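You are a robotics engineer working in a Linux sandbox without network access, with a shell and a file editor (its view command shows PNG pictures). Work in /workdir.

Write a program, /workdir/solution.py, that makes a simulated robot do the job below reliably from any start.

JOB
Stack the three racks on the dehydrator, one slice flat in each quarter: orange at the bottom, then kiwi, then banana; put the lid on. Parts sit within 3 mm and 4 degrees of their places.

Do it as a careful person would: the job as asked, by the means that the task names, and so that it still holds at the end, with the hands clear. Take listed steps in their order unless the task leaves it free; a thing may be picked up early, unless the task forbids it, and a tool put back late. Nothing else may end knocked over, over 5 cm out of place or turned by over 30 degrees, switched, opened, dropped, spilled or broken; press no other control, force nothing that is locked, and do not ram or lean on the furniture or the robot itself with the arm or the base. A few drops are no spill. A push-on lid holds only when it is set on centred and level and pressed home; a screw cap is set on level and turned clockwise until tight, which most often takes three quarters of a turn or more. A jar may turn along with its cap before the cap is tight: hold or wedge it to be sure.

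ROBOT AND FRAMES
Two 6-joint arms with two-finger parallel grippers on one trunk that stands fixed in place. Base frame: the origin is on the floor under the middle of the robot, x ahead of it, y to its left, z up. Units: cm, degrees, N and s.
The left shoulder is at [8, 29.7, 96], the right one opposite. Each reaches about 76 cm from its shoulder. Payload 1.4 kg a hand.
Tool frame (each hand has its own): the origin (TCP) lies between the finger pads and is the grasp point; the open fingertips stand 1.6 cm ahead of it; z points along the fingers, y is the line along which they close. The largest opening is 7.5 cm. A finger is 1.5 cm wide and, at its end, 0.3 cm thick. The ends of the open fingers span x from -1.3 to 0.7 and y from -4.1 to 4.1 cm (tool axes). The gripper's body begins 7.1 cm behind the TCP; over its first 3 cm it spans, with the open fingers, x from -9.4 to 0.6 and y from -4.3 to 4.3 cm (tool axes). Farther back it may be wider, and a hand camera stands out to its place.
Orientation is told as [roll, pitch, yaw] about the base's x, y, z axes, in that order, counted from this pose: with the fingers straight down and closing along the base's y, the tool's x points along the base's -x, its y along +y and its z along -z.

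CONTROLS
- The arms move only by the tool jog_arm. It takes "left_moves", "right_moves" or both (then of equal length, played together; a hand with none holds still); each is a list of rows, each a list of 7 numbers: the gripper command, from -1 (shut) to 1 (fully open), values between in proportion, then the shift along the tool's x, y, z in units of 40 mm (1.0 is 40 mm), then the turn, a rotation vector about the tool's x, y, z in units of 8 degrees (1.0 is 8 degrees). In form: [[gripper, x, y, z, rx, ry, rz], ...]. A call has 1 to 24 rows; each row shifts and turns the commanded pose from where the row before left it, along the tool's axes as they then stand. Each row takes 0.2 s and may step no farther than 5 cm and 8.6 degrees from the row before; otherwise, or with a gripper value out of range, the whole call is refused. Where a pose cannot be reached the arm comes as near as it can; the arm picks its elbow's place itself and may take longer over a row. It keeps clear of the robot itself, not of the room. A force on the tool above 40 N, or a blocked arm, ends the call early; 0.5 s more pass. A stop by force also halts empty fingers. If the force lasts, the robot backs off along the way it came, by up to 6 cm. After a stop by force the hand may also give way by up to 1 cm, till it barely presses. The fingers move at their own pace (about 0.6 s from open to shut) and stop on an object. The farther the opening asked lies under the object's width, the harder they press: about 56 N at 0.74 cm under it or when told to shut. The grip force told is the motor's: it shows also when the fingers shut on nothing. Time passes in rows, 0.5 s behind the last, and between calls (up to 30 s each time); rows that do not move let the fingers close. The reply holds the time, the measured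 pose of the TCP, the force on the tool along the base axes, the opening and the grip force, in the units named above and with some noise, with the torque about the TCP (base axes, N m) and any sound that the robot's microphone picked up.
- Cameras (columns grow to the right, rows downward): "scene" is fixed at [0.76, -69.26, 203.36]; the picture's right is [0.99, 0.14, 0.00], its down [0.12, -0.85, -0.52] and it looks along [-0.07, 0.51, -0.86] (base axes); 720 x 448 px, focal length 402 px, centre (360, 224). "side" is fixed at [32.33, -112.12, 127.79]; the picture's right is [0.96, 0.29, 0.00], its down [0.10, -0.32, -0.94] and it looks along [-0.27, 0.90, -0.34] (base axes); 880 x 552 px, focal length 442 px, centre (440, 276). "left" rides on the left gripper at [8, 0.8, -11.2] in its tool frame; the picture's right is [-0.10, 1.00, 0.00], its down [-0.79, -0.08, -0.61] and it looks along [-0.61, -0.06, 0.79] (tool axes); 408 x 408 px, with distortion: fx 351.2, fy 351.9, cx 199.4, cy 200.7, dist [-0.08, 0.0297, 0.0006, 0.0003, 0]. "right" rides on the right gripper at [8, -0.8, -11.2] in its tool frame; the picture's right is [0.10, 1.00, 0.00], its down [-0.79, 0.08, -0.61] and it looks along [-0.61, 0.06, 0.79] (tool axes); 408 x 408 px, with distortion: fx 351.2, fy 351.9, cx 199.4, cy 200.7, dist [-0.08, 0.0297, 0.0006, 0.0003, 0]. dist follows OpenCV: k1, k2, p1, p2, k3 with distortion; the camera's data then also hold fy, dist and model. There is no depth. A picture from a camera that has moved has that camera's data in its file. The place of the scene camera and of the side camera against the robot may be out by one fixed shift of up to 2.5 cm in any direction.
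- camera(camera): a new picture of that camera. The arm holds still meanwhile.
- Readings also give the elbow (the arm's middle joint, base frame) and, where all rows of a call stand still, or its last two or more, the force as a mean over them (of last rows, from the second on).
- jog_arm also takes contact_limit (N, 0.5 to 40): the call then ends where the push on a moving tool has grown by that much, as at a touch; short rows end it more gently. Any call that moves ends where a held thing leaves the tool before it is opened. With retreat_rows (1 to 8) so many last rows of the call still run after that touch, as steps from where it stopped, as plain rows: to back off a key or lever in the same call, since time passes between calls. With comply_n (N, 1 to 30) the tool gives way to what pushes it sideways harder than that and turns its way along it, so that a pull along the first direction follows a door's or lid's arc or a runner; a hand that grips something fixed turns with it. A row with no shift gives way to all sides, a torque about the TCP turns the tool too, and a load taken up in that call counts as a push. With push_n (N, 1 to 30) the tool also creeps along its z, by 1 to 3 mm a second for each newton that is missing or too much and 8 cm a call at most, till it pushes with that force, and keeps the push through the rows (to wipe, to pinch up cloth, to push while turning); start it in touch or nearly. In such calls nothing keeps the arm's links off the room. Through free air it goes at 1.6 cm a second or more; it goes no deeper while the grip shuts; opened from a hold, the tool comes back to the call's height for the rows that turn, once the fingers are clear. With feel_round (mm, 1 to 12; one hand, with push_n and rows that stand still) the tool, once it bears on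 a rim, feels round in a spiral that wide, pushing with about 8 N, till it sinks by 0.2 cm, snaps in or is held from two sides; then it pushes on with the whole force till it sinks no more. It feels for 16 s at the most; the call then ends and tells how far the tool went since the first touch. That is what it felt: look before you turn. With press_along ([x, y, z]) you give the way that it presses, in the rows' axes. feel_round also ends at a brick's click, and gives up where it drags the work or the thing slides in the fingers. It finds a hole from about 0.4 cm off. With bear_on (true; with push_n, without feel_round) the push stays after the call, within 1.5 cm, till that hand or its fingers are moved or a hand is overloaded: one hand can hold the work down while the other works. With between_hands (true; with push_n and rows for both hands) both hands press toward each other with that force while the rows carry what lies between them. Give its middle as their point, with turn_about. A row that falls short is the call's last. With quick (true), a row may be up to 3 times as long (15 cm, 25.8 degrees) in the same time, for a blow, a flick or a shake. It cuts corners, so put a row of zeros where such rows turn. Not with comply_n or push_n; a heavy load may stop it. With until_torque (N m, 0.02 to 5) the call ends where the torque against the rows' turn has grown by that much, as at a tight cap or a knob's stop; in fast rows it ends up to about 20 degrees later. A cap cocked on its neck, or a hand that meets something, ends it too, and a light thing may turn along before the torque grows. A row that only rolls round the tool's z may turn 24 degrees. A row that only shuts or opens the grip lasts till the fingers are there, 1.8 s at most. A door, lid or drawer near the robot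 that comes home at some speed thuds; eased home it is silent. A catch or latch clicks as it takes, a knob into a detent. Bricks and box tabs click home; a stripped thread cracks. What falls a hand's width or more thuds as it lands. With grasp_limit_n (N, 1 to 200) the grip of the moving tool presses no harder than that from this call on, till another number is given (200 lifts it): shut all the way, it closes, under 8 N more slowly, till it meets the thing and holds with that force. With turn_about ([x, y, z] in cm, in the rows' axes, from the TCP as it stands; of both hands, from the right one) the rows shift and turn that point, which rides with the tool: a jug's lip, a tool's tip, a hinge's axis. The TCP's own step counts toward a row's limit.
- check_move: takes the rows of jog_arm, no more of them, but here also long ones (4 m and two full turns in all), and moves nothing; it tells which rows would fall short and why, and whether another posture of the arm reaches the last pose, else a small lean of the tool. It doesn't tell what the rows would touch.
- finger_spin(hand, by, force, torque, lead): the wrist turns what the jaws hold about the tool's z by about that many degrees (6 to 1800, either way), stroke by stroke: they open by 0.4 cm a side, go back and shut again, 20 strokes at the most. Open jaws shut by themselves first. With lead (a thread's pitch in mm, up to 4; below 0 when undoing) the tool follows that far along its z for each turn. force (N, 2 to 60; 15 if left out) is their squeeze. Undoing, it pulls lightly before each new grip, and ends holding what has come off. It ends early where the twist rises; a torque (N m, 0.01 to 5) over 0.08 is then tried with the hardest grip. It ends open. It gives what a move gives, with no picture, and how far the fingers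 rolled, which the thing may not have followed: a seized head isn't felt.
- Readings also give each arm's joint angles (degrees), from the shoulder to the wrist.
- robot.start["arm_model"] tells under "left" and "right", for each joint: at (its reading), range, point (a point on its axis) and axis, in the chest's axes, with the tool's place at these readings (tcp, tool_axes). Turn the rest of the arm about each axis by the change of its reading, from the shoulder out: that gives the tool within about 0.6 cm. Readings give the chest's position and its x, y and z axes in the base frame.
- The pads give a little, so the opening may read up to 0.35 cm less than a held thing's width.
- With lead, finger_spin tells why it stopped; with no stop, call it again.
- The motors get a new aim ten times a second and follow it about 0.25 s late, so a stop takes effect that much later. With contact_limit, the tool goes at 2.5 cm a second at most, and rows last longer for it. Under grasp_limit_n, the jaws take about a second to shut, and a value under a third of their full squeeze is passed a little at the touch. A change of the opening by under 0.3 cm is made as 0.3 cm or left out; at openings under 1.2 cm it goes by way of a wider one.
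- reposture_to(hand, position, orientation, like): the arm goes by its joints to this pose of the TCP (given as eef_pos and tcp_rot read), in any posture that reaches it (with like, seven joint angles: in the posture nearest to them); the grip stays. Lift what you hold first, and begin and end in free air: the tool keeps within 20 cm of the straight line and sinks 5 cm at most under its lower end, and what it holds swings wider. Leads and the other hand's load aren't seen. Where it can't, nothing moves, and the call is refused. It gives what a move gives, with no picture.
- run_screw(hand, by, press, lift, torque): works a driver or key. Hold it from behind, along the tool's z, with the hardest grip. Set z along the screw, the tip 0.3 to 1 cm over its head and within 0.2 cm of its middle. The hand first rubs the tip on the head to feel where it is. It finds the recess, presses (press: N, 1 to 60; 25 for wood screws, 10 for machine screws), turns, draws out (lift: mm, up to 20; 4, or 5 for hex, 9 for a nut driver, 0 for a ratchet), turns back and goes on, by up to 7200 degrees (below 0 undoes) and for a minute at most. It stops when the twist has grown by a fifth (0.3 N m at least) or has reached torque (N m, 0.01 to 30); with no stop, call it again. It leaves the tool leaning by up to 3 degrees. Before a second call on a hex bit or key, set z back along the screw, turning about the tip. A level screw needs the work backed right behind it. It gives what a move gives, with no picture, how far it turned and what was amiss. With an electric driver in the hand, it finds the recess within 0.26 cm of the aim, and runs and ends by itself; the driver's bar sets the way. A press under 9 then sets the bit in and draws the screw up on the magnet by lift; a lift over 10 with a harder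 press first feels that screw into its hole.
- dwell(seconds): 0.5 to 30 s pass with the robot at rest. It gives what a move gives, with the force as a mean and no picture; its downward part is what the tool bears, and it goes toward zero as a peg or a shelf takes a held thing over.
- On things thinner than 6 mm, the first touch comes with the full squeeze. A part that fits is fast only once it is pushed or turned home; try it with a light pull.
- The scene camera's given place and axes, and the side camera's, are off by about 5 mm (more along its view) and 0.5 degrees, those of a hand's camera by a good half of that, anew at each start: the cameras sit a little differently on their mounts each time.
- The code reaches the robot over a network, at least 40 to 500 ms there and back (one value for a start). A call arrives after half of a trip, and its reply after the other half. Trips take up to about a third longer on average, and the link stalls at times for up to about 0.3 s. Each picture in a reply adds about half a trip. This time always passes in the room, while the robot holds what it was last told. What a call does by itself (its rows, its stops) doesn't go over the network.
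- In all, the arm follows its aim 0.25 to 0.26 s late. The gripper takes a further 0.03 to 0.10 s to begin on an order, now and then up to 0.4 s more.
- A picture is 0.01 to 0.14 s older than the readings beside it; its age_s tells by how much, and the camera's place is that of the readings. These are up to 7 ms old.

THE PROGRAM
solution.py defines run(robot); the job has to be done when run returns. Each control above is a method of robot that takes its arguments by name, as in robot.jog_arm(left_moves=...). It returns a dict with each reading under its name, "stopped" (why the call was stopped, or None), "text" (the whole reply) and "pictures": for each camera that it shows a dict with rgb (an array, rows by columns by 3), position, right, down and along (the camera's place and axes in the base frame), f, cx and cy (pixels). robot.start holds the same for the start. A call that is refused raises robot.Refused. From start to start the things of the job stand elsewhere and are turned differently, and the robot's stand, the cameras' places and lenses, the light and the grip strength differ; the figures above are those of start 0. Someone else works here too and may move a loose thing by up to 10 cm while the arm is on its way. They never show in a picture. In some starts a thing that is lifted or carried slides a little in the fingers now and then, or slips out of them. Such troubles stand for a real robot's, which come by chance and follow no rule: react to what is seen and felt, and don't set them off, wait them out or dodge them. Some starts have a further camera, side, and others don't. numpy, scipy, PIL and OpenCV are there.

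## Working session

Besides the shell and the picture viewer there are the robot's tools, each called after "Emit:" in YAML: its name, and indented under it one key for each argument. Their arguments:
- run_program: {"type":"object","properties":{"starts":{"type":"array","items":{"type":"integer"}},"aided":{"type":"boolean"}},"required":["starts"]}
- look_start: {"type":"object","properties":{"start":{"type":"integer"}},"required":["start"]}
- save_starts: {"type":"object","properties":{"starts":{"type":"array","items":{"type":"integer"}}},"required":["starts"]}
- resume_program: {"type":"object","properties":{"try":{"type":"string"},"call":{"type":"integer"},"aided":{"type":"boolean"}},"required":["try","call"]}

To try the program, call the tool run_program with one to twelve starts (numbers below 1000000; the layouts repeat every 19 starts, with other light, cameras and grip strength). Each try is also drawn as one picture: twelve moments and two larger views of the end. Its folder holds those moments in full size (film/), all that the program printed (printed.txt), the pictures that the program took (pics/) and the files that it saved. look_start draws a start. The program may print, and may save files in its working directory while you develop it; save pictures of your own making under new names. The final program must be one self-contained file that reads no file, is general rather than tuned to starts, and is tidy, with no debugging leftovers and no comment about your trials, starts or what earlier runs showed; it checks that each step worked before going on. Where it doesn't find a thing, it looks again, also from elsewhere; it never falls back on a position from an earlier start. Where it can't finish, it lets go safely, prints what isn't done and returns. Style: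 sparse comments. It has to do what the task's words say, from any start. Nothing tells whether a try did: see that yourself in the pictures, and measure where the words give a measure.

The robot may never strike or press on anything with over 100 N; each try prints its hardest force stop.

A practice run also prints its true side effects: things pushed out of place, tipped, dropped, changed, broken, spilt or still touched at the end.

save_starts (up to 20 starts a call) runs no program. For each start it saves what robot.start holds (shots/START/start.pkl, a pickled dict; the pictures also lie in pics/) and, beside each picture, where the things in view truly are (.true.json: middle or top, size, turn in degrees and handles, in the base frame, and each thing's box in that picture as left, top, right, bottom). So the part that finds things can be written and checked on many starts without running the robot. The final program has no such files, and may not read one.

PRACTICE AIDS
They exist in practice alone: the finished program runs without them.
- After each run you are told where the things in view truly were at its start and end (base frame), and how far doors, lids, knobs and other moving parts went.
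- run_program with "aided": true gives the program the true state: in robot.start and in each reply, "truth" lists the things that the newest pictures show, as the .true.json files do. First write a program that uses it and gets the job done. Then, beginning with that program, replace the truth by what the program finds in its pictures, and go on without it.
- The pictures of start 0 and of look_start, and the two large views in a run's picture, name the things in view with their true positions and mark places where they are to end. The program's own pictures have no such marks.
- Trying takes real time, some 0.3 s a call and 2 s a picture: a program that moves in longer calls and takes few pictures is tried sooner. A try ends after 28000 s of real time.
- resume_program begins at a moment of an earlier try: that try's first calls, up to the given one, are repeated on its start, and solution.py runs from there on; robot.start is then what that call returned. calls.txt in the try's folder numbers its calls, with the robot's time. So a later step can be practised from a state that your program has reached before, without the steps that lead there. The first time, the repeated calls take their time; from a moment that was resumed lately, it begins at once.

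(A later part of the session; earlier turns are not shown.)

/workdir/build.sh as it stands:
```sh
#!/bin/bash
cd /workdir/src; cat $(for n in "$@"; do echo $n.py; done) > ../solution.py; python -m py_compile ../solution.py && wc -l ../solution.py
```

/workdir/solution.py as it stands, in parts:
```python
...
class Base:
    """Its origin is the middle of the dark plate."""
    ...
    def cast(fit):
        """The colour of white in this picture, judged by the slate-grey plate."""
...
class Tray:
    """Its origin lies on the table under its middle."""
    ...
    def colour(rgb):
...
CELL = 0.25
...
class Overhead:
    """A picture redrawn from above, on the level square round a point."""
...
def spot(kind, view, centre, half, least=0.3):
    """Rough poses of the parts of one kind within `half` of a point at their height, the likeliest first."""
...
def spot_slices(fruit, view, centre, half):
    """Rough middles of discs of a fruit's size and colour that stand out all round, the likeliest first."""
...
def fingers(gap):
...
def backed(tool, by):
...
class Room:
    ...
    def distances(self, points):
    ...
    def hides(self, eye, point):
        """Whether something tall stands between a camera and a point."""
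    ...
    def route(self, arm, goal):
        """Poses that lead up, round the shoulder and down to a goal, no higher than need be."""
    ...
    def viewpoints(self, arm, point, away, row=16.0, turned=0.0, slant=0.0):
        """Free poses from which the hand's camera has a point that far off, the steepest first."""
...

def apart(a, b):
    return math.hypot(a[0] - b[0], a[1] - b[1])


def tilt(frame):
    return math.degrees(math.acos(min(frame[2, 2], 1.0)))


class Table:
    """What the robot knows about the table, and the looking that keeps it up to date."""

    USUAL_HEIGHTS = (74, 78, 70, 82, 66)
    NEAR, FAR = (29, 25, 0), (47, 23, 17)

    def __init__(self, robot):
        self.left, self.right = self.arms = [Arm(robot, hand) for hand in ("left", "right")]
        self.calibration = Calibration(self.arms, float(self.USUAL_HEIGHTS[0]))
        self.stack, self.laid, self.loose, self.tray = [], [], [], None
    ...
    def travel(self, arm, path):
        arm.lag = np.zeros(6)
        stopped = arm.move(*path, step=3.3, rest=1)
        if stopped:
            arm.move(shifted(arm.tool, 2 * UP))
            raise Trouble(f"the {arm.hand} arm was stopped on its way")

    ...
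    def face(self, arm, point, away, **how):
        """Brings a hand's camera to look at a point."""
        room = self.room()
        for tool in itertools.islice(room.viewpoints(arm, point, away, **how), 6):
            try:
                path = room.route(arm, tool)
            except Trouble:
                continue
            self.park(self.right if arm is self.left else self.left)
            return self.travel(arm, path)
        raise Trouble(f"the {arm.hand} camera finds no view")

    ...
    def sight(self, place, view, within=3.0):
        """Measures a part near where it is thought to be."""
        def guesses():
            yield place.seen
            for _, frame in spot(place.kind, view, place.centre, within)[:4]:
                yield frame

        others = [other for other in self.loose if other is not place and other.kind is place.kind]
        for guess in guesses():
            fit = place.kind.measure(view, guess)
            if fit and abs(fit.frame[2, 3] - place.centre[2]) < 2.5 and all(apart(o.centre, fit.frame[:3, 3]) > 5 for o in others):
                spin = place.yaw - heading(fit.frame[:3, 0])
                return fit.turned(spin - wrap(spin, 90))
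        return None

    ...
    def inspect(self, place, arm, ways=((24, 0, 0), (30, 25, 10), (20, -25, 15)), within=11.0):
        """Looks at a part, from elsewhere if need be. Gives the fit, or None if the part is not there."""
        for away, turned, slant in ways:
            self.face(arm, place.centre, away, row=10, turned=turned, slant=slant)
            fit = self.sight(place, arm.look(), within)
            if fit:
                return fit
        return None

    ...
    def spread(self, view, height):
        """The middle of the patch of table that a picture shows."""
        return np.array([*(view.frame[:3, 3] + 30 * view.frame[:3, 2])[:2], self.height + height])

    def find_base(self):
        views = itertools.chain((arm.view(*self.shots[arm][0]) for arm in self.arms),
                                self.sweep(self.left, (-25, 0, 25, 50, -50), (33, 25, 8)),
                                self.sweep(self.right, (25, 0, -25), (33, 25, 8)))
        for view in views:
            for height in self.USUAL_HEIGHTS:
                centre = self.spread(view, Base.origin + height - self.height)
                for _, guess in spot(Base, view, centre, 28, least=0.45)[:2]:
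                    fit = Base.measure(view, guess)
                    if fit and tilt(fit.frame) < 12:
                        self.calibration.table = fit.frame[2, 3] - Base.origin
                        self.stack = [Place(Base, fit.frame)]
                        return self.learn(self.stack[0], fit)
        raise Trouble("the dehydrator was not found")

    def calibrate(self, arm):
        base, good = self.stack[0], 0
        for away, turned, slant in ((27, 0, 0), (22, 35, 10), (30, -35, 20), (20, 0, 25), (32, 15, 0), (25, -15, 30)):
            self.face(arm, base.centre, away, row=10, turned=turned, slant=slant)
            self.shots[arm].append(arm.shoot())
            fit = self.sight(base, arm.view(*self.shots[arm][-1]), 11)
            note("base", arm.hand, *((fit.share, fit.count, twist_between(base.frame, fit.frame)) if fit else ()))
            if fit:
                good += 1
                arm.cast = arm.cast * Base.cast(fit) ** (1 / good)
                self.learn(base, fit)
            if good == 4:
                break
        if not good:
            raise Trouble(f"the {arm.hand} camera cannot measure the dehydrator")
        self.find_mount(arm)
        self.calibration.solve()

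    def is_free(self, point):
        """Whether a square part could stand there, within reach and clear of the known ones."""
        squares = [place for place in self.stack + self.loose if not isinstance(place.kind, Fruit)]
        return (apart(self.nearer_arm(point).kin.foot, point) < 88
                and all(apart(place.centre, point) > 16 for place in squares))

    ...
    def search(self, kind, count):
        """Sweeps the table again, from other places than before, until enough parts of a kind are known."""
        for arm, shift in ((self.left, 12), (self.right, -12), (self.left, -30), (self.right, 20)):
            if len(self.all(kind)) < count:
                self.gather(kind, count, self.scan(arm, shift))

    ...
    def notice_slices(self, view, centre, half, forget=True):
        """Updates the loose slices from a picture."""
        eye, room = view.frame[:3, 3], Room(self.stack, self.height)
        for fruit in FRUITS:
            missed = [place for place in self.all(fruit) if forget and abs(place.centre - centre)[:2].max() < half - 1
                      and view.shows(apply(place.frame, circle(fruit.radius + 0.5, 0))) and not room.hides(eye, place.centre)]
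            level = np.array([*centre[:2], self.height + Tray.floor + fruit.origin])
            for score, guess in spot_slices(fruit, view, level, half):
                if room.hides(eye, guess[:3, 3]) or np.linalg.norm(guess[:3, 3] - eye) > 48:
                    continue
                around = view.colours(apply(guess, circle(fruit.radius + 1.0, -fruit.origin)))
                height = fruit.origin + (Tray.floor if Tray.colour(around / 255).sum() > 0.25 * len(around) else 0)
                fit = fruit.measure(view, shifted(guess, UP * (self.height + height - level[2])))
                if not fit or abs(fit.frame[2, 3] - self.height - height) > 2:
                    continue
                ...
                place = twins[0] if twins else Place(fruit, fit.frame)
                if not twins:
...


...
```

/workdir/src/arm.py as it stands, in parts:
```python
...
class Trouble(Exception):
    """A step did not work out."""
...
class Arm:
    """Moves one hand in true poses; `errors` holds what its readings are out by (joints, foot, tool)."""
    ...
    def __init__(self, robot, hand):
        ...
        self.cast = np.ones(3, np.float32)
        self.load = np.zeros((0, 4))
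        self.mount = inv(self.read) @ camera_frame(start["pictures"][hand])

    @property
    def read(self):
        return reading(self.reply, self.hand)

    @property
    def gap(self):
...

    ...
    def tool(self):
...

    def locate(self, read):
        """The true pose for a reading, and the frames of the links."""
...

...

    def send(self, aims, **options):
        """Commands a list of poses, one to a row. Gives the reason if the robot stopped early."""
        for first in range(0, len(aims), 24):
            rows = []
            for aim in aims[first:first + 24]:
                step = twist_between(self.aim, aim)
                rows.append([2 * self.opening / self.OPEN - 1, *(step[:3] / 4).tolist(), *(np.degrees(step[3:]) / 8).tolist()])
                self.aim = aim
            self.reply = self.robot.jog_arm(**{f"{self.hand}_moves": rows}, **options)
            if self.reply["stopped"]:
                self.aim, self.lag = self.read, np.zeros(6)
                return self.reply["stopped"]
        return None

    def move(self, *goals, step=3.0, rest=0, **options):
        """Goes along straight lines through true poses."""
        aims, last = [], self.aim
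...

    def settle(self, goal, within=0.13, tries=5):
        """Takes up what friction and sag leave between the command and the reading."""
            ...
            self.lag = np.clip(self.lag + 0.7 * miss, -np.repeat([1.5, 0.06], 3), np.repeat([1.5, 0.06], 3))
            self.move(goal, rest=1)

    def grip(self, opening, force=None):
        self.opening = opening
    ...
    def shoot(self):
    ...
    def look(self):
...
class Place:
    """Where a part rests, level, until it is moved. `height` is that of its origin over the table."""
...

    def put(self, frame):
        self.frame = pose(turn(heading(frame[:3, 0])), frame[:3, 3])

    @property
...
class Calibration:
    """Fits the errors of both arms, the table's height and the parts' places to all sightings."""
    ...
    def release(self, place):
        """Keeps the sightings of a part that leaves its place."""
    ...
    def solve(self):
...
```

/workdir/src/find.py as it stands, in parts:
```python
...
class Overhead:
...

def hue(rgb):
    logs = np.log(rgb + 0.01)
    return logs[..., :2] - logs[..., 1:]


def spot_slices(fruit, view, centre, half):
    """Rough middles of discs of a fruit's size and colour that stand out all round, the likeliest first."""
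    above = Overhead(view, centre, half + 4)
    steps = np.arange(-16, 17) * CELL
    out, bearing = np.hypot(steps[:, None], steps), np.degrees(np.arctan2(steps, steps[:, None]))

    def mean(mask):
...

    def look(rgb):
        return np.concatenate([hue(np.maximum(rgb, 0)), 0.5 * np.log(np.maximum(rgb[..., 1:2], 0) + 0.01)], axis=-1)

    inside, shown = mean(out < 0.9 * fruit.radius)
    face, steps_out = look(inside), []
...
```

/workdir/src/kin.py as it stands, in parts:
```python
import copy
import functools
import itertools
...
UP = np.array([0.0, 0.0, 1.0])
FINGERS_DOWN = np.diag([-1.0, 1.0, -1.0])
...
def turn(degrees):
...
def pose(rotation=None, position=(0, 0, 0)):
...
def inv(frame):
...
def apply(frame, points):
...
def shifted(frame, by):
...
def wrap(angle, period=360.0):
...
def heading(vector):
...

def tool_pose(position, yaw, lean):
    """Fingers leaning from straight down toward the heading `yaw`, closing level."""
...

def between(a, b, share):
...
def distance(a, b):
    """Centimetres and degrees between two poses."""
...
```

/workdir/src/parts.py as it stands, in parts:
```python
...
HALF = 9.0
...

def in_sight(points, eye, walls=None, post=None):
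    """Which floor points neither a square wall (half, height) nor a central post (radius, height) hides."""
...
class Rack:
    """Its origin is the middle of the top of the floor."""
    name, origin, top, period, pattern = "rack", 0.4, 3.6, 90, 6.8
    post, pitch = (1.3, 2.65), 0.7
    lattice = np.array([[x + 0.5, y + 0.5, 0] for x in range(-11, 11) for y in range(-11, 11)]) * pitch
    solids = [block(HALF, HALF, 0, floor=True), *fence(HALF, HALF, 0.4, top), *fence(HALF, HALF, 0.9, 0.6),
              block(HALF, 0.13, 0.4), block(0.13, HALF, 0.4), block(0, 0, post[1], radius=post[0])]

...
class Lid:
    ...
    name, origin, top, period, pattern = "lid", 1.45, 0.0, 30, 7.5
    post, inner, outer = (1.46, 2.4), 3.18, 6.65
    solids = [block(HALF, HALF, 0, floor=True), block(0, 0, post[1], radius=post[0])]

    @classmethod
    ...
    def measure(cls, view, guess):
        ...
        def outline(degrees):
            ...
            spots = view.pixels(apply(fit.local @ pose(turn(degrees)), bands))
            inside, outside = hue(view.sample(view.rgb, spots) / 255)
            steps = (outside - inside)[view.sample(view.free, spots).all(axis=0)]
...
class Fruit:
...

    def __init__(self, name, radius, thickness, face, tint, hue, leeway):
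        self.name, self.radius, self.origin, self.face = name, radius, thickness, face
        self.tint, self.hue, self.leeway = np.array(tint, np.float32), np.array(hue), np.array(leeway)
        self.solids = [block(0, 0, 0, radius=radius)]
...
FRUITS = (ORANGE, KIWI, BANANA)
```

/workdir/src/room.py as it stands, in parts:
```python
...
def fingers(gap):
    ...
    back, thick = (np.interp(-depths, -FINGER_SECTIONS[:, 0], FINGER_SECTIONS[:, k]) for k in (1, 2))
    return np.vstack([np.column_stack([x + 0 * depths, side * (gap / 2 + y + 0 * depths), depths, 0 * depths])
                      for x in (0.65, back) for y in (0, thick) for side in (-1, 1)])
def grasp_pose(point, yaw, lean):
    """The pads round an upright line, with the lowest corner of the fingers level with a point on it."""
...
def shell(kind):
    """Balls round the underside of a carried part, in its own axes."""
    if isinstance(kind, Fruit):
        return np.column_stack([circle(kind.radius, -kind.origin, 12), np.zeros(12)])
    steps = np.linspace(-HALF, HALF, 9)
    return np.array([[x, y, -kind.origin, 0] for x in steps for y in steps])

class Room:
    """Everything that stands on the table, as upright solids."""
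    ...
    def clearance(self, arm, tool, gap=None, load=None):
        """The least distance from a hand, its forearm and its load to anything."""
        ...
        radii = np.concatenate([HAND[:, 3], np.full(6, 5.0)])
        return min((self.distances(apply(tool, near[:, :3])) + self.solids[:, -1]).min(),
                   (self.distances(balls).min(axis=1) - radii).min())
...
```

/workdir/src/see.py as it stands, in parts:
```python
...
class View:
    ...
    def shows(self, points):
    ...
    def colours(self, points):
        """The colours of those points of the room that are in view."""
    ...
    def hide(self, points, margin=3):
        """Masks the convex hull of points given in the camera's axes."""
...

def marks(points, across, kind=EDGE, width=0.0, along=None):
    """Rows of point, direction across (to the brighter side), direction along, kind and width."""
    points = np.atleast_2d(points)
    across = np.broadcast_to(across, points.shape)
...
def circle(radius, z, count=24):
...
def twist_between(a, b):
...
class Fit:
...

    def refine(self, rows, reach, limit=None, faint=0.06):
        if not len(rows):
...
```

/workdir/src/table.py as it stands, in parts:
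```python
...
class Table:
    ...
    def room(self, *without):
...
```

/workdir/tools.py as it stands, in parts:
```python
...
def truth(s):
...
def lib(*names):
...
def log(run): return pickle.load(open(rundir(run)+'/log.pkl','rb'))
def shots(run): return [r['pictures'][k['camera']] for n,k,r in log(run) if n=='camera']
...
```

View /workdir/v/g.png

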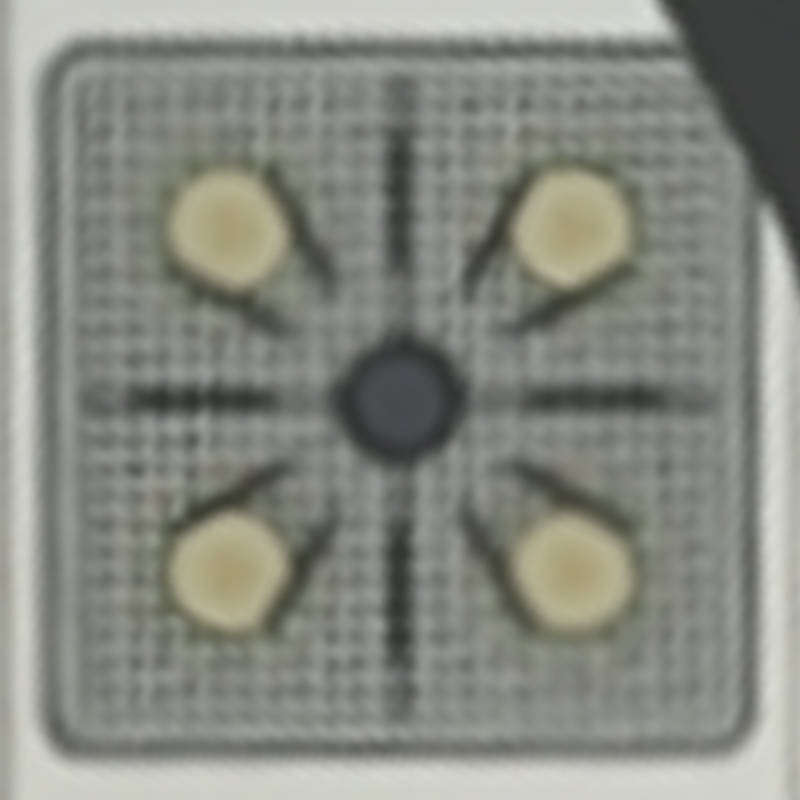

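```bash
cd /workdir && cp -r src src_bak1 && python - <<'E'
p='src/parts.py'; s=open(p).read()
s=s.replace('''def in_sight(''','''def hue(rgb):
    logs = np.log(rgb + 0.01)
    return logs[..., :2] - logs[..., 1:]


def tone(rgb):
    rgb = np.maximum(rgb, 0)
    return np.concatenate([hue(rgb), 0.5 * np.log(rgb[..., 1:2] + 0.01)], axis=-1)


def in_sight(''')
s=s.replace("inside, outside = hue(view","inside, outside = tone(view")
s=s.replace('''    post, pitch = (1.3, 2.65), 0.7
''','''    post, pitch = (1.3, 2.65), 0.7
    width, hold, squeeze, spare = 2.6, 0.6, 30, 2.9
    quarters = np.array([[x, y, 0] for x in (-4.38, 4.38) for y in (-4.38, 4.38)])
''')
s=s.replace('''    post, inner, outer = (1.46, 2.4), 3.18, 6.65
''','''    post, inner, outer = (1.46, 2.4), 3.18, 6.65
    width, hold, squeeze, spare = 2.92, 0.4, 30, 2.6
''')
s=s.replace('''    def __init__(self, name, radius, thickness, face, tint, hue, leeway):
        self.name, self.radius, self.origin, self.face = name, radius, thickness, face
''','''    squeeze, spare = 3.5, 1.1

    def __init__(self, name, radius, thickness, face, tint, hue, leeway):
        self.name, self.radius, self.origin, self.face = name, radius, thickness, face
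        self.width, self.hold = 2 * radius, 0.3 - thickness
''')
open(p,'w').write(s)
p='src/find.py'; s=open(p).read()
s=s.replace('''def hue(rgb):
    logs = np.log(rgb + 0.01)
    return logs[..., :2] - logs[..., 1:]


''','')
s=s.replace('''    def look(rgb):
        return np.concatenate([hue(np.maximum(rgb, 0)), 0.5 * np.log(np.maximum(rgb[..., 1:2], 0) + 0.01)], axis=-1)

''','').replace("look(","tone(")
open(p,'w').write(s)
p='src/room.py'; s=open(p).read()
s=s.replace("side * (gap / 2 + y + 0 * depths), depths, 0 * depths])","side * (gap / 2 + y + 0 * depths), depths])")
s=s.replace('''    """Balls round the underside of a carried part, in its own axes."""
    if isinstance(kind, Fruit):
        return np.column_stack([circle(kind.radius, -kind.origin, 12), np.zeros(12)])
    steps = np.linspace(-HALF, HALF, 9)
    return np.array([[x, y, -kind.origin, 0] for x in steps for y in steps])''','''    """Points on the underside of a part, in its own axes."""
    if isinstance(kind, Fruit):
        return circle(kind.radius, -kind.origin, 12)
    steps = np.linspace(-HALF, HALF, 9)
    return np.array([[x, y, -kind.origin] for x in steps for y in steps])''')
s=s.replace("apply(tool, near[:, :3])","apply(tool, near)")
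open(p,'w').write(s)
p='src/arm.py'; s=open(p).read()
s=s.replace("self.load = np.zeros((0, 4))","self.held = None")
s=s.replace('''    def locate(self, read):''','''    @property
    def load(self):
        return apply(self.held[1], shell(self.held[0].kind)) if self.held else np.zeros((0, 3))

    def locate(self, read):''')
open(p,'w').write(s)
E
cat > src/plan.py <<'E'


# ---------------------------------------------------------------- choosing how to hold a part

LEANS = np.arange(0, 58, 4)
YAWS = np.arange(0, 360, 10)
RELEASE = 0.6


def grasp_on(kind, frame, yaw, lean):
    return frame @ grasp_pose(kind.hold * UP, yaw, lean)


def hover_height(kind):
    return Rack.top + 1.2 if isinstance(kind, Fruit) else 2.4


def merit(room, arm, tool, gap, rise):
    """How well a hand can work at a pose and rise from it; minus infinity where it cannot."""
    aside = abs(wrap(heading(tool[:3, 1]) - 90 - heading(tool[:3, 3] - arm.kin.foot)))
    if aside > 75 or arm.kin.margin(tool) < -3:
        return -math.inf
    margin = min(arm.margin(tool), arm.margin(shifted(tool, rise * UP)))
    clear = room.clearance(arm, tool, gap, np.zeros((0, 3))) if margin > 0.3 else 0
    return 0.25 * min(margin, 4) + 3 * min(clear, 1.0) - aside / 100 if clear > 0.2 else -math.inf


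def merits(room, arm, kind, frame, gap, rise):
    return np.array([[merit(room, arm, grasp_on(kind, frame, yaw, lean), gap, rise) for yaw in YAWS] for lean in LEANS])


def match(kind, picks, puts):
    """The best merit, yaw and lean for a grasp that serves both to pick a part up and to put it down."""
    fold = 1 if isinstance(kind, Fruit) else len(YAWS) // 4
    puts = np.tile(puts.reshape(len(LEANS), -1, fold).max(axis=1), len(YAWS) // fold)
    total = picks + puts - abs(LEANS[:, None] - 12) / 30
    row, column = np.unravel_index(total.argmax(), total.shape)
    return total[row, column], YAWS[column], LEANS[row]
E
cat > b17.py <<'E'
from tools import *
import time
def note(*a): pass
G=lib('kin','see','models','parts','find','arm','room','plan'); G['note']=note; globals().update(G)
def world(s):
    class R: start=load(s)
    arms=[Arm(R,h) for h in ('left','right')]; T=truth(s)
    def mk(kind,t): return Place(kind,pose(turn(0 if isinstance(kind,Fruit) else t['yaw']),[*t['centre'][:2],t['foot_top_z'][0]+kind.origin]))
    get=lambda kind,n:[mk(kind,t) for t in T if n in t['name']]
    return arms,get(Base,'base')[0],get(Rack,'rack'),[get(f,f.name) for f in FRUITS]
if __name__=='__main__':
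  for s in map(int,sys.argv[1:]):
    t0=time.time(); arms,base,racks,sl=world(s); stack=[base]; out='%d:'%s
    racks.sort(key=lambda p:np.linalg.norm(p.centre-arms[0].kin.foot))
    for k,f in enumerate(FRUITS):
        rest=[p for x in sl[k:] for p in x]; room=Room(stack+racks[k:]+rest,74); seat=shifted(stack[-1].frame,UP*(3.3 if k else .87))
        pk=merits(room,arms[0],Rack,racks[k].frame,5.5,1.5); stack.append(Place(Rack,seat))
        m=match(Rack,pk,merits(Room(stack+racks[k+1:]+rest,74),arms[0],Rack,seat,5.5,2.4))
        out+='\n  rack d%.0f pick %.1f direct %.1f@%d |'%(np.linalg.norm((racks[k].centre-arms[0].kin.foot)[:2]),pk.max(),m[0],m[2])
        for a in arms:
            P=[merits(Room(stack+racks[k+1:]+[q for q in rest if q is not p],74),a,f,p.frame,f.width+f.spare,1.5) for p in sl[k]]
            Q=[merits(Room(stack+racks[k+1:]+rest,74),a,f,pose(None,apply(seat,q+UP*f.origin)),f.width+RELEASE,4.8) for q in Rack.quarters]
            out+=' %s '%a.hand[0].upper()+' '.join(''.join('-' if not np.isfinite(m[0]) else str(int(np.clip(m[0],0,9))) for m in [match(f,p,q) for q in Q]) for p in P)
    print(out,'t%.0f'%(time.time()-t0),flush=True)
E
(python b17.py 0 1 2 3 4 5 6 7 8 9 > v/p1.txt &  python b17.py 10 11 12 13 14 15 16 17 18 > v/p2.txt; wait; cat v/p1.txt v/p2.txt)
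```

```text
0:
  rack d42 pick 3.9 direct 7.3@12 | L 6565 6565 6565 ---- R ---- ---- ---- ----
  rack d59 pick 4.0 direct 6.9@32 | L 7677 7676 7666 6565 R ---- ---- ---- ----
  rack d66 pick 3.7 direct 5.9@52 | L 7777 7777 7777 7777 R ---- ---- ---- ---- t11
1:
  rack d48 pick 4.0 direct 7.5@12 | L 5656 5656 4656 -444 R ---- ---- ---- ----
  rack d62 pick 4.0 direct 6.7@40 | L 6767 6767 6767 6666 R ---- ---- ---- ----
  rack d73 pick -inf direct -inf@0 | L 7777 7777 7777 7777 R ---- ---- ---- ---- t11
2:
  rack d31 pick 3.9 direct 7.7@12 | L 6656 6656 5656 4656 R ---- ---- ---- ----
  rack d50 pick 3.9 direct 7.6@12 | L 7667 7667 6667 6667 R ---- ---- ---- ----
  rack d51 pick 3.8 direct 7.3@16 | L 7777 7777 7777 7777 R ---- ---- ---- ---- t10
3:
  rack d43 pick 3.8 direct 6.9@24 | L 4544 32-- ---- ---- R ---3 ---3 ---3 ---3
  rack d57 pick 3.9 direct 7.1@28 | L 6666 5555 33-2 ---- R ---4 ---4 ---4 ---4
  rack d66 pick 3.7 direct 6.0@52 | L 6677 6677 5455 ---- R ---5 ---5 ---5 ---4 t10
4:
  rack d52 pick 4.0 direct 7.4@20 | L 6666 5666 5666 5656 R --4- --4- --4- --4-
  rack d71 pick -inf direct -inf@0 | L 6777 6777 6777 6777 R --44 --44 --44 --43
  rack d75 pick -inf direct -inf@0 | L 7777 7777 7777 7777 R --54 --54 --54 --43 t13
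5:
  rack d51 pick 4.0 direct 7.7@16 | L 5665 5665 5666 5656 R ---- ---- ---- ----
  rack d70 pick 3.3 direct 5.9@52 | L 6776 6776 6776 6776 R ---- ---- ---- ----
  rack d73 pick -inf direct -inf@0 | L 7777 7777 7777 7777 R ---- ---- ---- ---- t12
6:
  rack d43 pick 3.8 direct 7.3@16 | L 5656 4545 ---- ---- R ---- ---- ---- ----
  rack d52 pick 4.0 direct 7.5@20 | L 6667 6667 5656 --33 R ---- ---- ---- ----
  rack d68 pick 3.0 direct 5.4@52 | L 7777 7777 7777 5556 R --3- --3- --3- --3- t10
7:
  rack d49 pick 4.0 direct 7.3@20 | L 4556 5656 4545 ---- R ---- ---- ---- ----
  rack d64 pick 4.0 direct 6.5@44 | L 6666 6666 6666 5666 R ---- ---- ---- ----
  rack d72 pick -inf direct -inf@0 | L 6555 7777 7777 7777 R ---- ---- ---- ---- t10
8:
  rack d48 pick 3.9 direct 7.6@12 | L 6666 6666 5666 5656 R ---- ---- ---- ----
  rack d65 pick 4.0 direct 6.6@48 | L 6776 6777 6776 6776 R ---- ---- ---- ----
  rack d75 pick -inf direct -inf@0 | L 7777 7777 7777 7777 R ---- ---- ---- ---- t11
9:
  rack d48 pick 4.0 direct 7.7@12 | L 6666 5666 6666 5666 R ---- ---- ---- ----
  rack d64 pick 3.9 direct 6.3@48 | L 6776 6776 6776 6776 R ---- ---- ---- ----
  rack d67 pick 3.8 direct 6.2@52 | L 7777 7777 7777 7777 R ---- ---- ---- ---- t11
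10:
  rack d43 pick 3.8 direct 7.0@28 | L 3334 -3-3 ---- ---- R 414- 424- 424- 434-
  rack d54 pick 3.8 direct 7.1@28 | L 5556 5556 -333 ---- R 4-53 4-53 4-53 4-53
  rack d66 pick 3.1 direct 5.6@52 | L 7665 6665 5554 3333 R 4-53 4-53 4-53 4-53 t10
11:
  rack d43 pick 4.0 direct 7.8@12 | L 5666 5666 5666 5666 R ---- ---- ---- ----
  rack d62 pick 4.0 direct 6.7@40 | L 6776 6776 6776 6776 R ---- ---- ---- ----
  rack d63 pick 3.9 direct 6.8@44 | L 7777 7777 7777 7777 R ---- ---- ---- ---- t12
12:
  rack d49 pick 3.8 direct 6.8@36 | L ---- ---- ---- ---- R 4-4- 4-4- 4-4- 4-4-
  rack d53 pick 3.9 direct 6.7@36 | L 4443 --23 ---- ---- R 4-53 4-53 4-53 4-53
  rack d71 pick -inf direct -inf@0 | L 6564 5454 ---- ---- R 4-63 4-63 4-63 4-63 t9
13:
  rack d45 pick 4.0 direct 7.8@12 | L 5666 6666 5666 5656 R ---- ---- ---- ----
  rack d62 pick 4.0 direct 6.7@40 | L 6776 6776 6776 6776 R ---- ---- ---- ----
  rack d66 pick 4.0 direct 6.5@52 | L 7777 7777 7777 7777 R ---- ---- ---- ---- t12
14:
  rack d45 pick 3.8 direct 7.1@24 | L 4354 ---- ---- R 3--- 3--- 3---
  rack d56 pick 4.0 direct 7.1@28 | L 6666 6666 5565 2-33 R 3--- 3--- 3--- 3---
  rack d69 pick 2.9 direct 5.0@52 | L 7766 7766 7666 5555 R 4--- 4--- 4--- 4--- t10
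15:
  rack d49 pick 4.0 direct 7.6@12 | L 5656 5656 5656 4646 R ---- ---- ---- ----
  rack d61 pick 4.0 direct 6.7@40 | L 6776 6767 6766 6766 R ---- ---- ---- ----
  rack d70 pick 3.1 direct 5.4@52 | L 7777 7777 7777 7777 R ---- ---- ---- ---- t11
16:
  rack d47 pick 4.0 direct 7.5@12 | L 6565 6565 6565 5454 R ---- ---- ---- ----
  rack d62 pick 4.0 direct 6.6@40 | L 7776 7676 7676 6666 R ---- ---- ---- ----
  rack d69 pick 3.1 direct 5.3@52 | L 7777 7777 7777 7777 R ---- ---- ---- ---- t11
17:
  rack d50 pick 4.0 direct 7.4@16 | L 4545 5656 4646 ---- R ---- ---- ---- ----
  rack d72 pick -inf direct -inf@0 | L 6666 6766 6766 5656 R ---- ---- ---- ----
  rack d73 pick -inf direct -inf@0 | L 7777 7777 7777 7777 R ---- ---- ---- ---- t10
18:
  rack d48 pick 3.8 direct 7.2@16 | L 2324 4546 ---- ---- R ---- ---- ---- ----
  rack d58 pick 4.0 direct 7.0@32 | L 4444 6667 5656 3334 R ---- ---- ---- ----
  rack d69 pick 3.0 direct 5.1@52 | L 7575 7777 7777 6666 R --3- --3- --3- --3- t10
```

```bash
cd /workdir && python - <<'E'
from tools import *
L=log(6)
for n,k,r in L:
    if r.get('stopped'): print(r['text'][-900:]); print(r.keys()); break
for run in ((7,2),(7,12),6):
    L=log(run); F=np.array([r['left_ft_force'] for n,k,r in L if n=='jog_arm']); print(run,np.abs(F).mean(0),np.abs(F).max(0))
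E
```

```text
e: 62.6
left_eef_pos: [50.61, 27.72, 84.78]
left_tcp_rot: [-2.3, -21.8, 30.5]
left_ft_force: [0.3, 0.2, 3.4]
left_ft_torque: [-0.01, 0.03, -0.01]
left_finger_gap: 2.52
left_grasp_force: 27.6
left_joint angles: [3.7, 33.6, 0.0, 91.4, 35.4, 100.1, 32.0]
left_elbow: [22.6, 28.9, 118.0]
right_eef_pos: [29.69, -39.8, 98.73]
right_tcp_rot: [-0.5, 0.5, -0.2]
right_ft_force: [0.0, 0.2, -0.4]
right_ft_torque: [0.03, -0.01, -0.02]
right_finger_gap: 7.52
right_grasp_force: 0.3
right_joint angles: [-18.9, 5.8, 0.0, 96.9, 77.6, 90.6, -18.7]
right_elbow: [10.42, -31.5, 122.29]
left joints allow a turn about the tool's z of: [150.0, -80.0]
chest position: [-0.0, -0.01, 96.0]
chest axes: [[1.0, 0.0, 0.0001], [0.0, 1.0, 0.0], [-0.0001, 0.0, 1.0]]
stopped in row 9 (left hand): the force on the tool changed by as much as was asked; the commanded pose now lies on the row's line, as far along as the tool got
dict_keys(['stopped', 'text', 'time', 'left_eef_pos', 'left_tcp_rot', 'left_ft_force', 'left_ft_torque', 'left_finger_gap', 'left_grasp_force', 'left_joint angles', 'left_elbow', 'right_eef_pos', 'right_tcp_rot', 'right_ft_force', 'right_ft_torque', 'right_finger_gap', 'right_grasp_force', 'right_joint angles', 'right_elbow', "left joints allow a turn about the tool's z of", 'chest position', 'chest axes', 'stopped in row 9 (left hand)', 'truth', 'pictures'])
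(7, 2) [0.87 0.74 0.51] [3.4 3.1 1.5]
(7, 12) [0.83 0.87 0.5 ] [3.2 2.  1.3]
6 [0.96 0.48 0.76] [3.  1.8 3.4]
```

```bash
cd /workdir && python - <<'E'
p='src/arm.py'; s=open(p).read()
old=s[s.index("    def send(self"):s.index("    def move(self")]
new='''    def send(self, aims, **options):
        """Commands a list of poses, one to a row. Gives the reason if the robot stopped early."""
        for first in range(0, len(aims), 24):
            path = [self.aim, *aims[first:first + 24]]
            steps = [twist_between(a, b) for a, b in zip(path, path[1:])]
            rows = [[2 * self.opening / self.OPEN - 1, *(step[:3] / 4).tolist(), *(np.degrees(step[3:]) / 8).tolist()]
                    for step in steps]
            self.reply = self.robot.jog_arm(**{f"{self.hand}_moves": rows}, **options)
            self.aim = path[-1]
            if self.reply["stopped"]:
                passed = [between(a, b, share) for a, b in zip(path, path[1:]) for share in np.linspace(0, 1, 21)]
                self.aim = min(passed, key=lambda aim: np.dot(distance(aim, self.read), (1, 0.1)))
                return self.reply["stopped"]
        return None

'''
s=s.replace(old,new)
s=s.replace('''            self.move(goal, rest=1)

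''','''            if self.move(goal, rest=1):
                raise Trouble(f"the {self.hand} arm was stopped")

''')
s=s.replace('''    def put(self, frame):
        self.frame = pose(turn(heading(frame[:3, 0])), frame[:3, 3])
''','''    def put(self, frame):
        self.frame = levelled(frame)
''')
open(p,'w').write(s)

p='src/kin.py'; s=open(p).read()
s=s.replace('''def tool_pose(''','''def apart(a, b):
    return math.hypot(a[0] - b[0], a[1] - b[1])


def tilt(frame):
    return math.degrees(math.acos(min(frame[2, 2], 1.0)))


def levelled(frame):
    return pose(turn(heading(frame[:3, 0])), frame[:3, 3])


def tool_pose(''')
s=s.replace("import copy\n","import collections\nimport copy\n")
open(p,'w').write(s)
E
cat > src/table.py <<'E'


# ---------------------------------------------------------------- knowing where things are

class Table:
    """What the robot knows about the table, and the looking that keeps it up to date."""

    USUAL_HEIGHTS = (74, 78, 70, 82, 66)
    NEAR, FAR = np.array([29, 25, 0]), np.array([47, 23, 17])

    def __init__(self, robot):
        self.left, self.right = self.arms = [Arm(robot, hand) for hand in ("left", "right")]
        self.calibration = Calibration(self.arms, float(self.USUAL_HEIGHTS[0]))
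        self.stack, self.loose, self.tray = [], [], None
        self.shots = {arm: [(robot.start["pictures"][arm.hand], arm.read, arm.gap)] for arm in self.arms}
        self.given_mounts = {arm: arm.mount for arm in self.arms}
        for arm in self.arms:
            self.find_mount(arm)

    @property
    def height(self):
        return self.calibration.table

    @property
    def top(self):
        return self.stack[-1]

    def all(self, kind):
        return [place for place in self.loose if place.kind is kind]

    def slices(self):
        return [place for place in self.loose if isinstance(place.kind, Fruit)]

    def room(self, *without):
        places = self.stack + self.loose + [self.tray]
        return Room([place for place in places if place and place not in without], self.height)

    def over_stack(self, point, half=HALF):
        return np.abs(apply(inv(self.top.frame), point)[:2]).max() < half

    def find_mount(self, arm):
        mount, share = find_mount([shot[0] for shot in self.shots[arm]], self.given_mounts[arm], Arm.OPEN)
        note("mount", arm.hand, share, mount[:3, 3] - self.given_mounts[arm][:3, 3])
        if share > 0.4:
            arm.mount = mount

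    # -- moving about

    def station(self, arm, swivel, out, up, lean):
        return pose(turn(swivel), arm.kin.foot * [1, 1, 0]) @ tool_pose((out, 0, self.height + up), 0, lean)

    def park(self, arm):
        goal = self.station(arm, 50 if arm is self.left else -50, 27, 25, 0)
        if distance(arm.tool, goal)[0] > 4:
            self.travel(arm, self.room().route(arm, goal))

    def travel(self, arm, path):
        arm.lag = np.zeros(6)
        if arm.move(*path, step=3.3, rest=1):
            raise Trouble(f"the {arm.hand} arm was stopped on its way")

    def go(self, arm, goal):
        path = self.room().route(arm, goal)
        self.park(self.right if arm is self.left else self.left)
        self.travel(arm, path)

    def face(self, arm, point, away, **how):
        """Brings a hand's camera to look at a point."""
        room, arm.opening = self.room(), Arm.OPEN
        for tool in itertools.islice(room.viewpoints(arm, point, away, **how), 6):
            try:
                path = room.route(arm, tool)
            except Trouble:
                continue
            self.park(self.right if arm is self.left else self.left)
            return self.travel(arm, path)
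        raise Trouble(f"the {arm.hand} camera finds no view")

    def nearer_arm(self, point):
        return min(self.arms, key=lambda arm: apart(arm.kin.foot, point))

    # -- measuring the square parts

    def sight(self, place, view, within=3.0):
        """Measures a part near where it is thought to be."""
        def guesses():
            yield place.seen
            for _, frame in spot(place.kind, view, place.centre, within)[:4]:
                yield frame

        view = copy.copy(view)
        for other in self.slices():
            if apart(other.centre, place.centre) < 13 and other.centre[2] > place.centre[2]:
                view.hide_slice(other.kind, other.seen)
        others = [other for other in self.all(place.kind) + self.stack if other is not place and other.kind is place.kind]
        for guess in guesses():
            fit = place.kind.measure(view, guess)
            if (fit and abs(fit.frame[2, 3] - place.centre[2]) < 2.5
                    and all(np.linalg.norm((other.centre - fit.frame[:3, 3]) / [5, 5, 1.6]) > 1 for other in others)):
                return fit.turned_toward(place.yaw, 90)
        return None

    def learn(self, place, fit):
        place.sighting = fit.view.arm, fit.view.read, fit.local
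        self.calibration.add(place, fit)
        for other in self.slices():
            other.frame[:3, 3] = *other.seen[:2, 3], self.height + other.height

    def update(self, place, fit):
        """Takes in a sighting of a part that may lie on something else."""
        if tilt(fit.frame) < 3 and abs(fit.frame[2, 3] - self.height - place.height) < 0.8:
            return self.learn(place, fit)
        self.calibration.release(place)
        place.sighting, place.frame = (fit.view.arm, fit.view.read, fit.local), fit.frame
        note("askew", place.kind.name, fit.frame[:3, 3], tilt(fit.frame))

    def inspect(self, place, arm, ways=((24, 0, 0), (30, 25, 10), (20, -25, 15)), within=11.0):
        """Looks at a part, from elsewhere if need be. Gives the fit, or None if the part is not there."""
        for away, turned, slant in ways:
            self.face(arm, place.centre, away, row=10, turned=turned, slant=slant)
            view = arm.look()
            if place is self.top:
                self.notice_slices(view, place.centre, HALF)
            fit = self.sight(place, view, within)
            if fit:
                return fit
        return None

    # -- the first survey

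    def sweep(self, arm, swivels, ring):
        arm.opening = Arm.OPEN
        for swivel in swivels:
            self.go(arm, self.station(arm, swivel, *ring))
            self.shots[arm].append(arm.shoot())
            yield arm.view(*self.shots[arm][-1])

    def spread(self, view, height):
        """The middle of the patch of table that a picture shows."""
        return np.array([*(view.frame[:3, 3] + 30 * view.frame[:3, 2])[:2], self.height + height])

    def find_base(self):
        views = itertools.chain((arm.view(*self.shots[arm][0]) for arm in self.arms),
                                self.sweep(self.left, (-25, 0, 25, 50, -50), (33, 25, 8)),
                                self.sweep(self.right, (25, 0, -25), (33, 25, 8)))
        for view in views:
            for height in self.USUAL_HEIGHTS:
                centre = self.spread(view, Base.origin + height - self.height)
                for _, guess in spot(Base, view, centre, 28, least=0.45)[:2]:
                    fit = Base.measure(view, guess)
                    if fit and tilt(fit.frame) < 12:
                        self.calibration.table = fit.frame[2, 3] - Base.origin
                        self.stack = [Place(Base, fit.frame)]
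                        return self.learn(self.stack[0], fit)
        raise Trouble("the dehydrator was not found")

    def calibrate(self, arm):
        base, good = self.stack[0], 0
        for away, turned, slant in ((27, 0, 0), (22, 35, 10), (30, -35, 20), (20, 0, 25), (32, 15, 0), (25, -15, 30)):
            self.face(arm, base.centre, away, row=10, turned=turned, slant=slant)
            self.shots[arm].append(arm.shoot())
            fit = self.sight(base, arm.view(*self.shots[arm][-1]), 11)
            note("base", arm.hand, *((fit.share, fit.count, twist_between(base.frame, fit.frame)) if fit else ()))
            if fit:
                good += 1
                arm.cast = arm.cast * Base.cast(fit) ** (1 / good)
                self.learn(base, fit)
            if good == 4:
                break
        if not good:
            raise Trouble(f"the {arm.hand} camera cannot measure the dehydrator")
        self.find_mount(arm)
        self.calibration.solve()

    def is_free(self, point):
        """Whether a square part could stand there, within reach and clear of the known ones."""
        squares = [place for place in self.stack + self.loose if not isinstance(place.kind, Fruit)]
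        return (apart(self.nearer_arm(point).kin.foot, point) < 88
                and all(apart(place.centre, point) > 16 for place in squares))

    def gather(self, kind, views):
        """Finds parts of a kind in wide views. Gives the points that these leave in doubt, the likeliest first."""
        doubtful = []
        for view in views:
            for score, guess in spot(kind, view, self.spread(view, kind.origin + 0.1), 30, least=0.33)[:4]:
                if not self.is_free(guess[:3, 3]):
                    continue
                fit = kind.measure(view, guess)
                if not fit or tilt(fit.frame) > 6 or abs(fit.frame[2, 3] - guess[2, 3]) > 2.5:
                    doubtful.append((score, guess[:3, 3]))
                elif self.is_free(fit.frame[:3, 3]):
                    note("found", kind.name, score, fit.share, fit.count, fit.frame[:3, 3], tilt(fit.frame))
                    self.loose.append(Place(kind, fit.frame))
                    self.learn(self.loose[-1], fit)
        return [point for _, point in sorted(doubtful, key=lambda entry: -entry[0])]

    def collect(self, kind, count, views):
        """Gathers parts from wide views, and looks straight at doubtful points while some are missing."""
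        tried = []
        for point in self.gather(kind, views):
            if len(self.all(kind)) < count and len(tried) < 5 and self.is_free(point) and all(apart(point, t) > 6 for t in tried):
                tried.append(point)
                arm = self.nearer_arm(point)
                share = np.clip((apart(arm.kin.foot, point) - 38) / 25, 0, 1.25)
                note("doubt", kind.name, point)
                self.gather(kind, self.sweep(arm, [heading(point - arm.kin.foot)], self.NEAR + share * (self.FAR - self.NEAR)))

    def scan(self, arm, shift=0):
        swivels = (np.arange(-25, 80, 25) if arm is self.left else np.arange(25, -30, -25)) + shift
        return [*self.sweep(arm, swivels, self.FAR), *self.sweep(arm, swivels[::-1], self.NEAR)]

    def search(self, kind, count):
        """Sweeps the table again, from other places than before, until enough parts of a kind are known."""
        for arm, shift in ((self.left, 12), (self.right, -12), (self.left, -30), (self.right, 20)):
            if len(self.all(kind)) >= count:
                return
            views = self.scan(arm, shift)
            if isinstance(kind, Fruit):
                for view in views:
                    self.notice_slices(view, self.spread(view, 0), 26, forget=False)
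            else:
                self.collect(kind, count, views)

    def survey(self):
        self.find_base()
        self.calibrate(self.left)
        self.collect(Rack, 3, self.scan(self.left))
        self.calibrate(self.right)
        self.collect(Lid, 1, self.scan(self.right) + [self.left.view(*shot) for shot in self.shots[self.left]])
        views = [arm.view(*shot) for arm in self.arms for shot in self.shots[arm]]
        self.find_tray(views)
        for view in views:
            self.notice_slices(view, self.spread(view, 0), 26, forget=False)

    # -- the tray and the slices

    def find_tray(self, views):
        middle = np.array([*self.stack[0].centre[:2], self.height + 0.9])
        blue = known = 0
        for view in views:
            above = Overhead(view, middle, 60)
            blue, known = blue + Tray.colour(above.rgb) * above.known, known + above.known
        labels, count = ndimage.label(ndimage.binary_opening(blue > 0.4 * np.maximum(known, 1), iterations=2))
        if count:
            cells = np.argwhere(labels == 1 + np.bincount(labels.ravel())[1:].argmax())
            centre, size, angle = cv2.minAreaRect((cells * CELL).astype(np.float32))
            frame = pose(turn(angle), [*(above.corner[:2] + centre), self.height])
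            self.tray = Place(Tray(*np.array(size) / 2), frame) if len(cells) * CELL ** 2 > 100 else None
            note("tray", frame[:3, 3], angle, size)

    def slices_in(self, fruit, view, centre, half):
        """Measures the slices of a fruit on the table, the tray and the top rack. Gives their fits and heights."""
        eye, room = view.frame[:3, 3], Room(self.stack, self.height)
        floors = [Tray.floor] + [self.top.height] * (self.top.kind is Rack and self.over_stack(centre, HALF + half))
        for floor in floors:
            for _, guess in spot_slices(fruit, view, np.array([*centre[:2], self.height + floor + fruit.origin]), half):
                point = guess[:3, 3]
                if room.hides(eye, point) or np.linalg.norm(point - eye) > 48 or self.over_stack(point) != (floor > Tray.floor):
                    continue
                around = view.colours(apply(guess, circle(fruit.radius + 1.0, -fruit.origin)))
                bare = floor == Tray.floor and Tray.colour(around / 255).sum() < 0.25 * len(around)
                guess = shifted(guess, -UP * floor * bare)
                fit = fruit.measure(view, guess)
                if fit and abs(fit.frame[2, 3] - guess[2, 3]) < 2:
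                    yield fit, guess[2, 3] - self.height

    def notice_slices(self, view, centre, half, forget=True):
        """Updates the loose slices from a picture."""
        eye, room = view.frame[:3, 3], Room(self.stack, self.height)
        for fruit in FRUITS:
            missed = [place for place in self.all(fruit) if forget and abs(place.centre - centre)[:2].max() < half - 1
                      and view.shows(apply(place.frame, circle(fruit.radius + 0.5, 0))) and not room.hides(eye, place.centre)]
            for fit, height in self.slices_in(fruit, view, centre, half):
                twins = [place for place in self.all(fruit) if np.linalg.norm(place.centre - fit.frame[:3, 3]) < 1.4 * fruit.radius]
                place = twins[0] if twins else Place(fruit, fit.frame)
                if not twins:
                    self.loose.append(place)
                if forget or not place.sighting or np.linalg.norm(fit.local[:3, 3]) < np.linalg.norm(place.sighting[2][:3, 3]):
                    place.sighting, place.height = (view.arm, view.read, fit.local), height
                    place.put(pose(None, [*fit.frame[:2, 3], self.height + height]))
                missed = [other for other in missed if other is not place]
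            for place in missed:
                note("forget", fruit.name, place.centre)
            self.loose = [place for place in self.loose if place not in missed]
E
python - <<'E'
p='/workdir/src/see.py'; s=open(p).read()
s=s.replace('''

def marks(points''','''
    def hide_slice(self, fruit, frame):
        rims = [circle(fruit.radius + 0.15, z) for z in (0, -fruit.origin)]
        self.hide(apply(inv(self.frame) @ frame, np.vstack(rims)))


def marks(points''',1)
s=s.replace('''    def refine(self''','''    def turned_toward(self, yaw, period):
        spin = yaw - heading(self.frame[:3, 0])
        return self.turned(spin - wrap(spin, period))

    def refine(self''')
open(p,'w').write(s)
E
cat > src/plan.py <<'E'


# ---------------------------------------------------------------- choosing how to hold a part

LEANS = np.arange(0, 58, 4)
YAWS = np.arange(0, 360, 10)
RELEASE = 0.6
NO_LOAD = np.zeros((0, 3))

Move = collections.namedtuple("Move", "merit arm part target yaw lean")


def grasp_on(kind, frame, yaw, lean):
    return frame @ grasp_pose(kind.hold * UP, yaw, lean)


def merit(room, arm, tool, gap, rise):
    """How well a hand can work at a pose and rise from it; minus infinity where it cannot."""
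    aside = abs(wrap(heading(tool[:3, 1]) - 90 - heading(tool[:3, 3] - arm.kin.foot)))
    if aside > 75 or arm.kin.margin(tool) < -3:
        return -math.inf
    margin = min(arm.margin(tool), arm.margin(shifted(tool, rise * UP)))
    clear = room.clearance(arm, tool, gap, NO_LOAD) if margin > 0.3 else 0
    return 0.25 * min(margin, 4) + 3 * min(clear, 1.0) - aside / 100 if clear > 0.2 else -math.inf


def best(moves):
    return max((move for move in moves if move), key=lambda move: move.merit, default=None)


class Target:
    """Where a part is to go, told from the thing that will bear it."""

    def __init__(self, kind, support, local, exact=True):
        self.kind, self.support, self.local, self.exact = kind, support, local, exact
        self.hover = Rack.top + 1.2 if isinstance(kind, Fruit) else 2.4
        self.opening = kind.width + (RELEASE if isinstance(kind, Fruit) else kind.spare)

    @property
    def frame(self):
        return self.support.frame @ self.local

    @property
    def centre(self):
        return self.frame[:3, 3]

    def place(self):
        return Place(self.kind, self.frame, self.support.height + self.local[2, 3])


class Planner:
    """Rates the ways to take parts to targets while nothing moves."""

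    def __init__(self, table):
        self.table = table
        self.merits = functools.lru_cache(maxsize=None)(self.merits)

    def merits(self, arm, where, without):
        kind, room = where.kind, self.table.room(without)
        gap, rise = (where.opening, where.hover) if isinstance(where, Target) else (kind.width + kind.spare, 1.5)
        return np.array([[merit(room, arm, grasp_on(kind, where.frame, yaw, lean), gap, rise) for yaw in YAWS] for lean in LEANS])

    def is_free(self, target, part):
        points = apply(target.frame, shell(part.kind) + UP * (0.3 if isinstance(part.kind, Fruit) else 1.0))
        return self.table.room(part).distances(points).min() > 0.2

    def move(self, part, target):
        """The best grasp, by either hand, that serves both to pick a part up and to put it down."""
        round_part, moves = isinstance(part.kind, Fruit), []
        fold = 1 if round_part else len(YAWS) // 4
        cost = abs(LEANS - 12) / 30 + target.exact * np.where(LEANS > 42, math.inf, np.maximum(LEANS - 28, 0) / 10)
        for arm in self.table.arms if self.is_free(target, part) else ():
            picks = self.merits(arm, part, part if round_part else None)
            if np.isfinite(picks).any():
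                puts = self.merits(arm, target, part if apart(part.centre, target.centre) < 25 - 15 * round_part else None)
                puts = np.tile(puts.reshape(len(LEANS), -1, fold).max(axis=1), len(YAWS) // fold)
                total = picks + puts - cost[:, None]
                row, column = np.unravel_index(total.argmax(), total.shape)
                moves.append(Move(total[row, column], arm, part, target, YAWS[column], LEANS[row]))
        return best(move for move in moves if np.isfinite(move.merit))

    def relay(self, part, stops, targets):
        """The first leg of the best way to any of the targets by way of a stop."""
        moves = []
        for stop in stops:
            first = self.move(part, stop)
            rested = stop.place()
            second = first and best(self.move(rested, target) for target in targets)
            if second:
                moves.append(first._replace(merit=min(first.merit + 2, second.merit)))
        return best(moves)

    def pull(self, part):
        """The best way to hook a rack by its near wall and draw it closer: arm, hooked pose and shift."""
        arm, found = self.table.nearer_arm(part.centre), []
        room, others = self.table.room(), self.table.room(part)
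        toward = heading(arm.kin.foot - part.centre)
        wanted = np.clip(apart(arm.kin.foot, part.centre) - 56, 6, 18)
        for aside in range(-40, 41, 10):
            way = turn(toward + aside)[:, 0]
            lengths = np.arange(1, wanted + 1)
            free = [others.distances(apply(shifted(part.frame, length * way + 1.5 * UP), shell(part.kind))).min() > 0.4 for length in lengths]
            length = np.cumprod(free).sum()
            wall = 8.6 / np.abs(way @ part.frame[:3, :2]).max()
            for lean, inside, depth in itertools.product((28, 36, 44, 50, 55), (2, 2.6, 3.2, 3.8), (1.2, 2.0)):
                point = part.centre + (wall - inside) * way + (Rack.top - depth) * UP
                tool = grasp_pose(point, heading(point - arm.kin.foot), lean)
                worth = min(merit(room, arm, tool, 1.3, depth + 1), merit(others, arm, shifted(tool, length * way), 1.3, 0))
                if length >= 3 and np.isfinite(worth):
                    gain = length * math.cos(math.radians(aside))
                    slack = inside - (depth - 0.3) * math.tan(math.radians(lean))
                    found.append((worth + gain / 2 + depth - lean / 30 - slack, arm, tool, (length + slack) * way))
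        return max(found, key=lambda entry: entry[0], default=None)
E
cat > src/job.py <<'E'


# ---------------------------------------------------------------- handling the parts

class Job(Table):
    SEATS = {Base: 0.87, Rack: 3.3}

    def __init__(self, robot):
        super().__init__(robot)
        self.bays, self.hints = [], []

    # -- picking up

    def glimpse(self, part, view):
        """Whether a picture shows a part; what it shows is taken in."""
        before = part.sighting
        if isinstance(part.kind, Fruit):
            self.notice_slices(view, part.centre, 12)
        else:
            fit = self.sight(part, view, 11)
            if fit:
                self.update(part, fit)
        return part.sighting is not before

    def revisit(self, part, arm):
        """Looks for a part from farther off, and forgets it if it is not there."""
        for away, turned in ((22, 0), (28, 25), (20, -25)):
            self.face(arm, part.centre, away, row=10, turned=turned)
            if self.glimpse(part, arm.look()):
                return True
            if part not in self.loose:
                break
        self.forget(part)
        self.hints.append(part.centre)
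        return False

    def forget(self, part):
        self.calibration.release(part)
        self.loose = [place for place in self.loose if place is not part]

    def approach(self, arm, part, hover, opening):
        """Goes to a pose near a part and makes sure that the part is still where it was."""
        planned, arm.opening = part.frame.copy(), opening
        self.go(arm, hover)
        if not self.glimpse(part, arm.look()):
            note("unseen", part.kind.name)
            if not self.revisit(part, arm):
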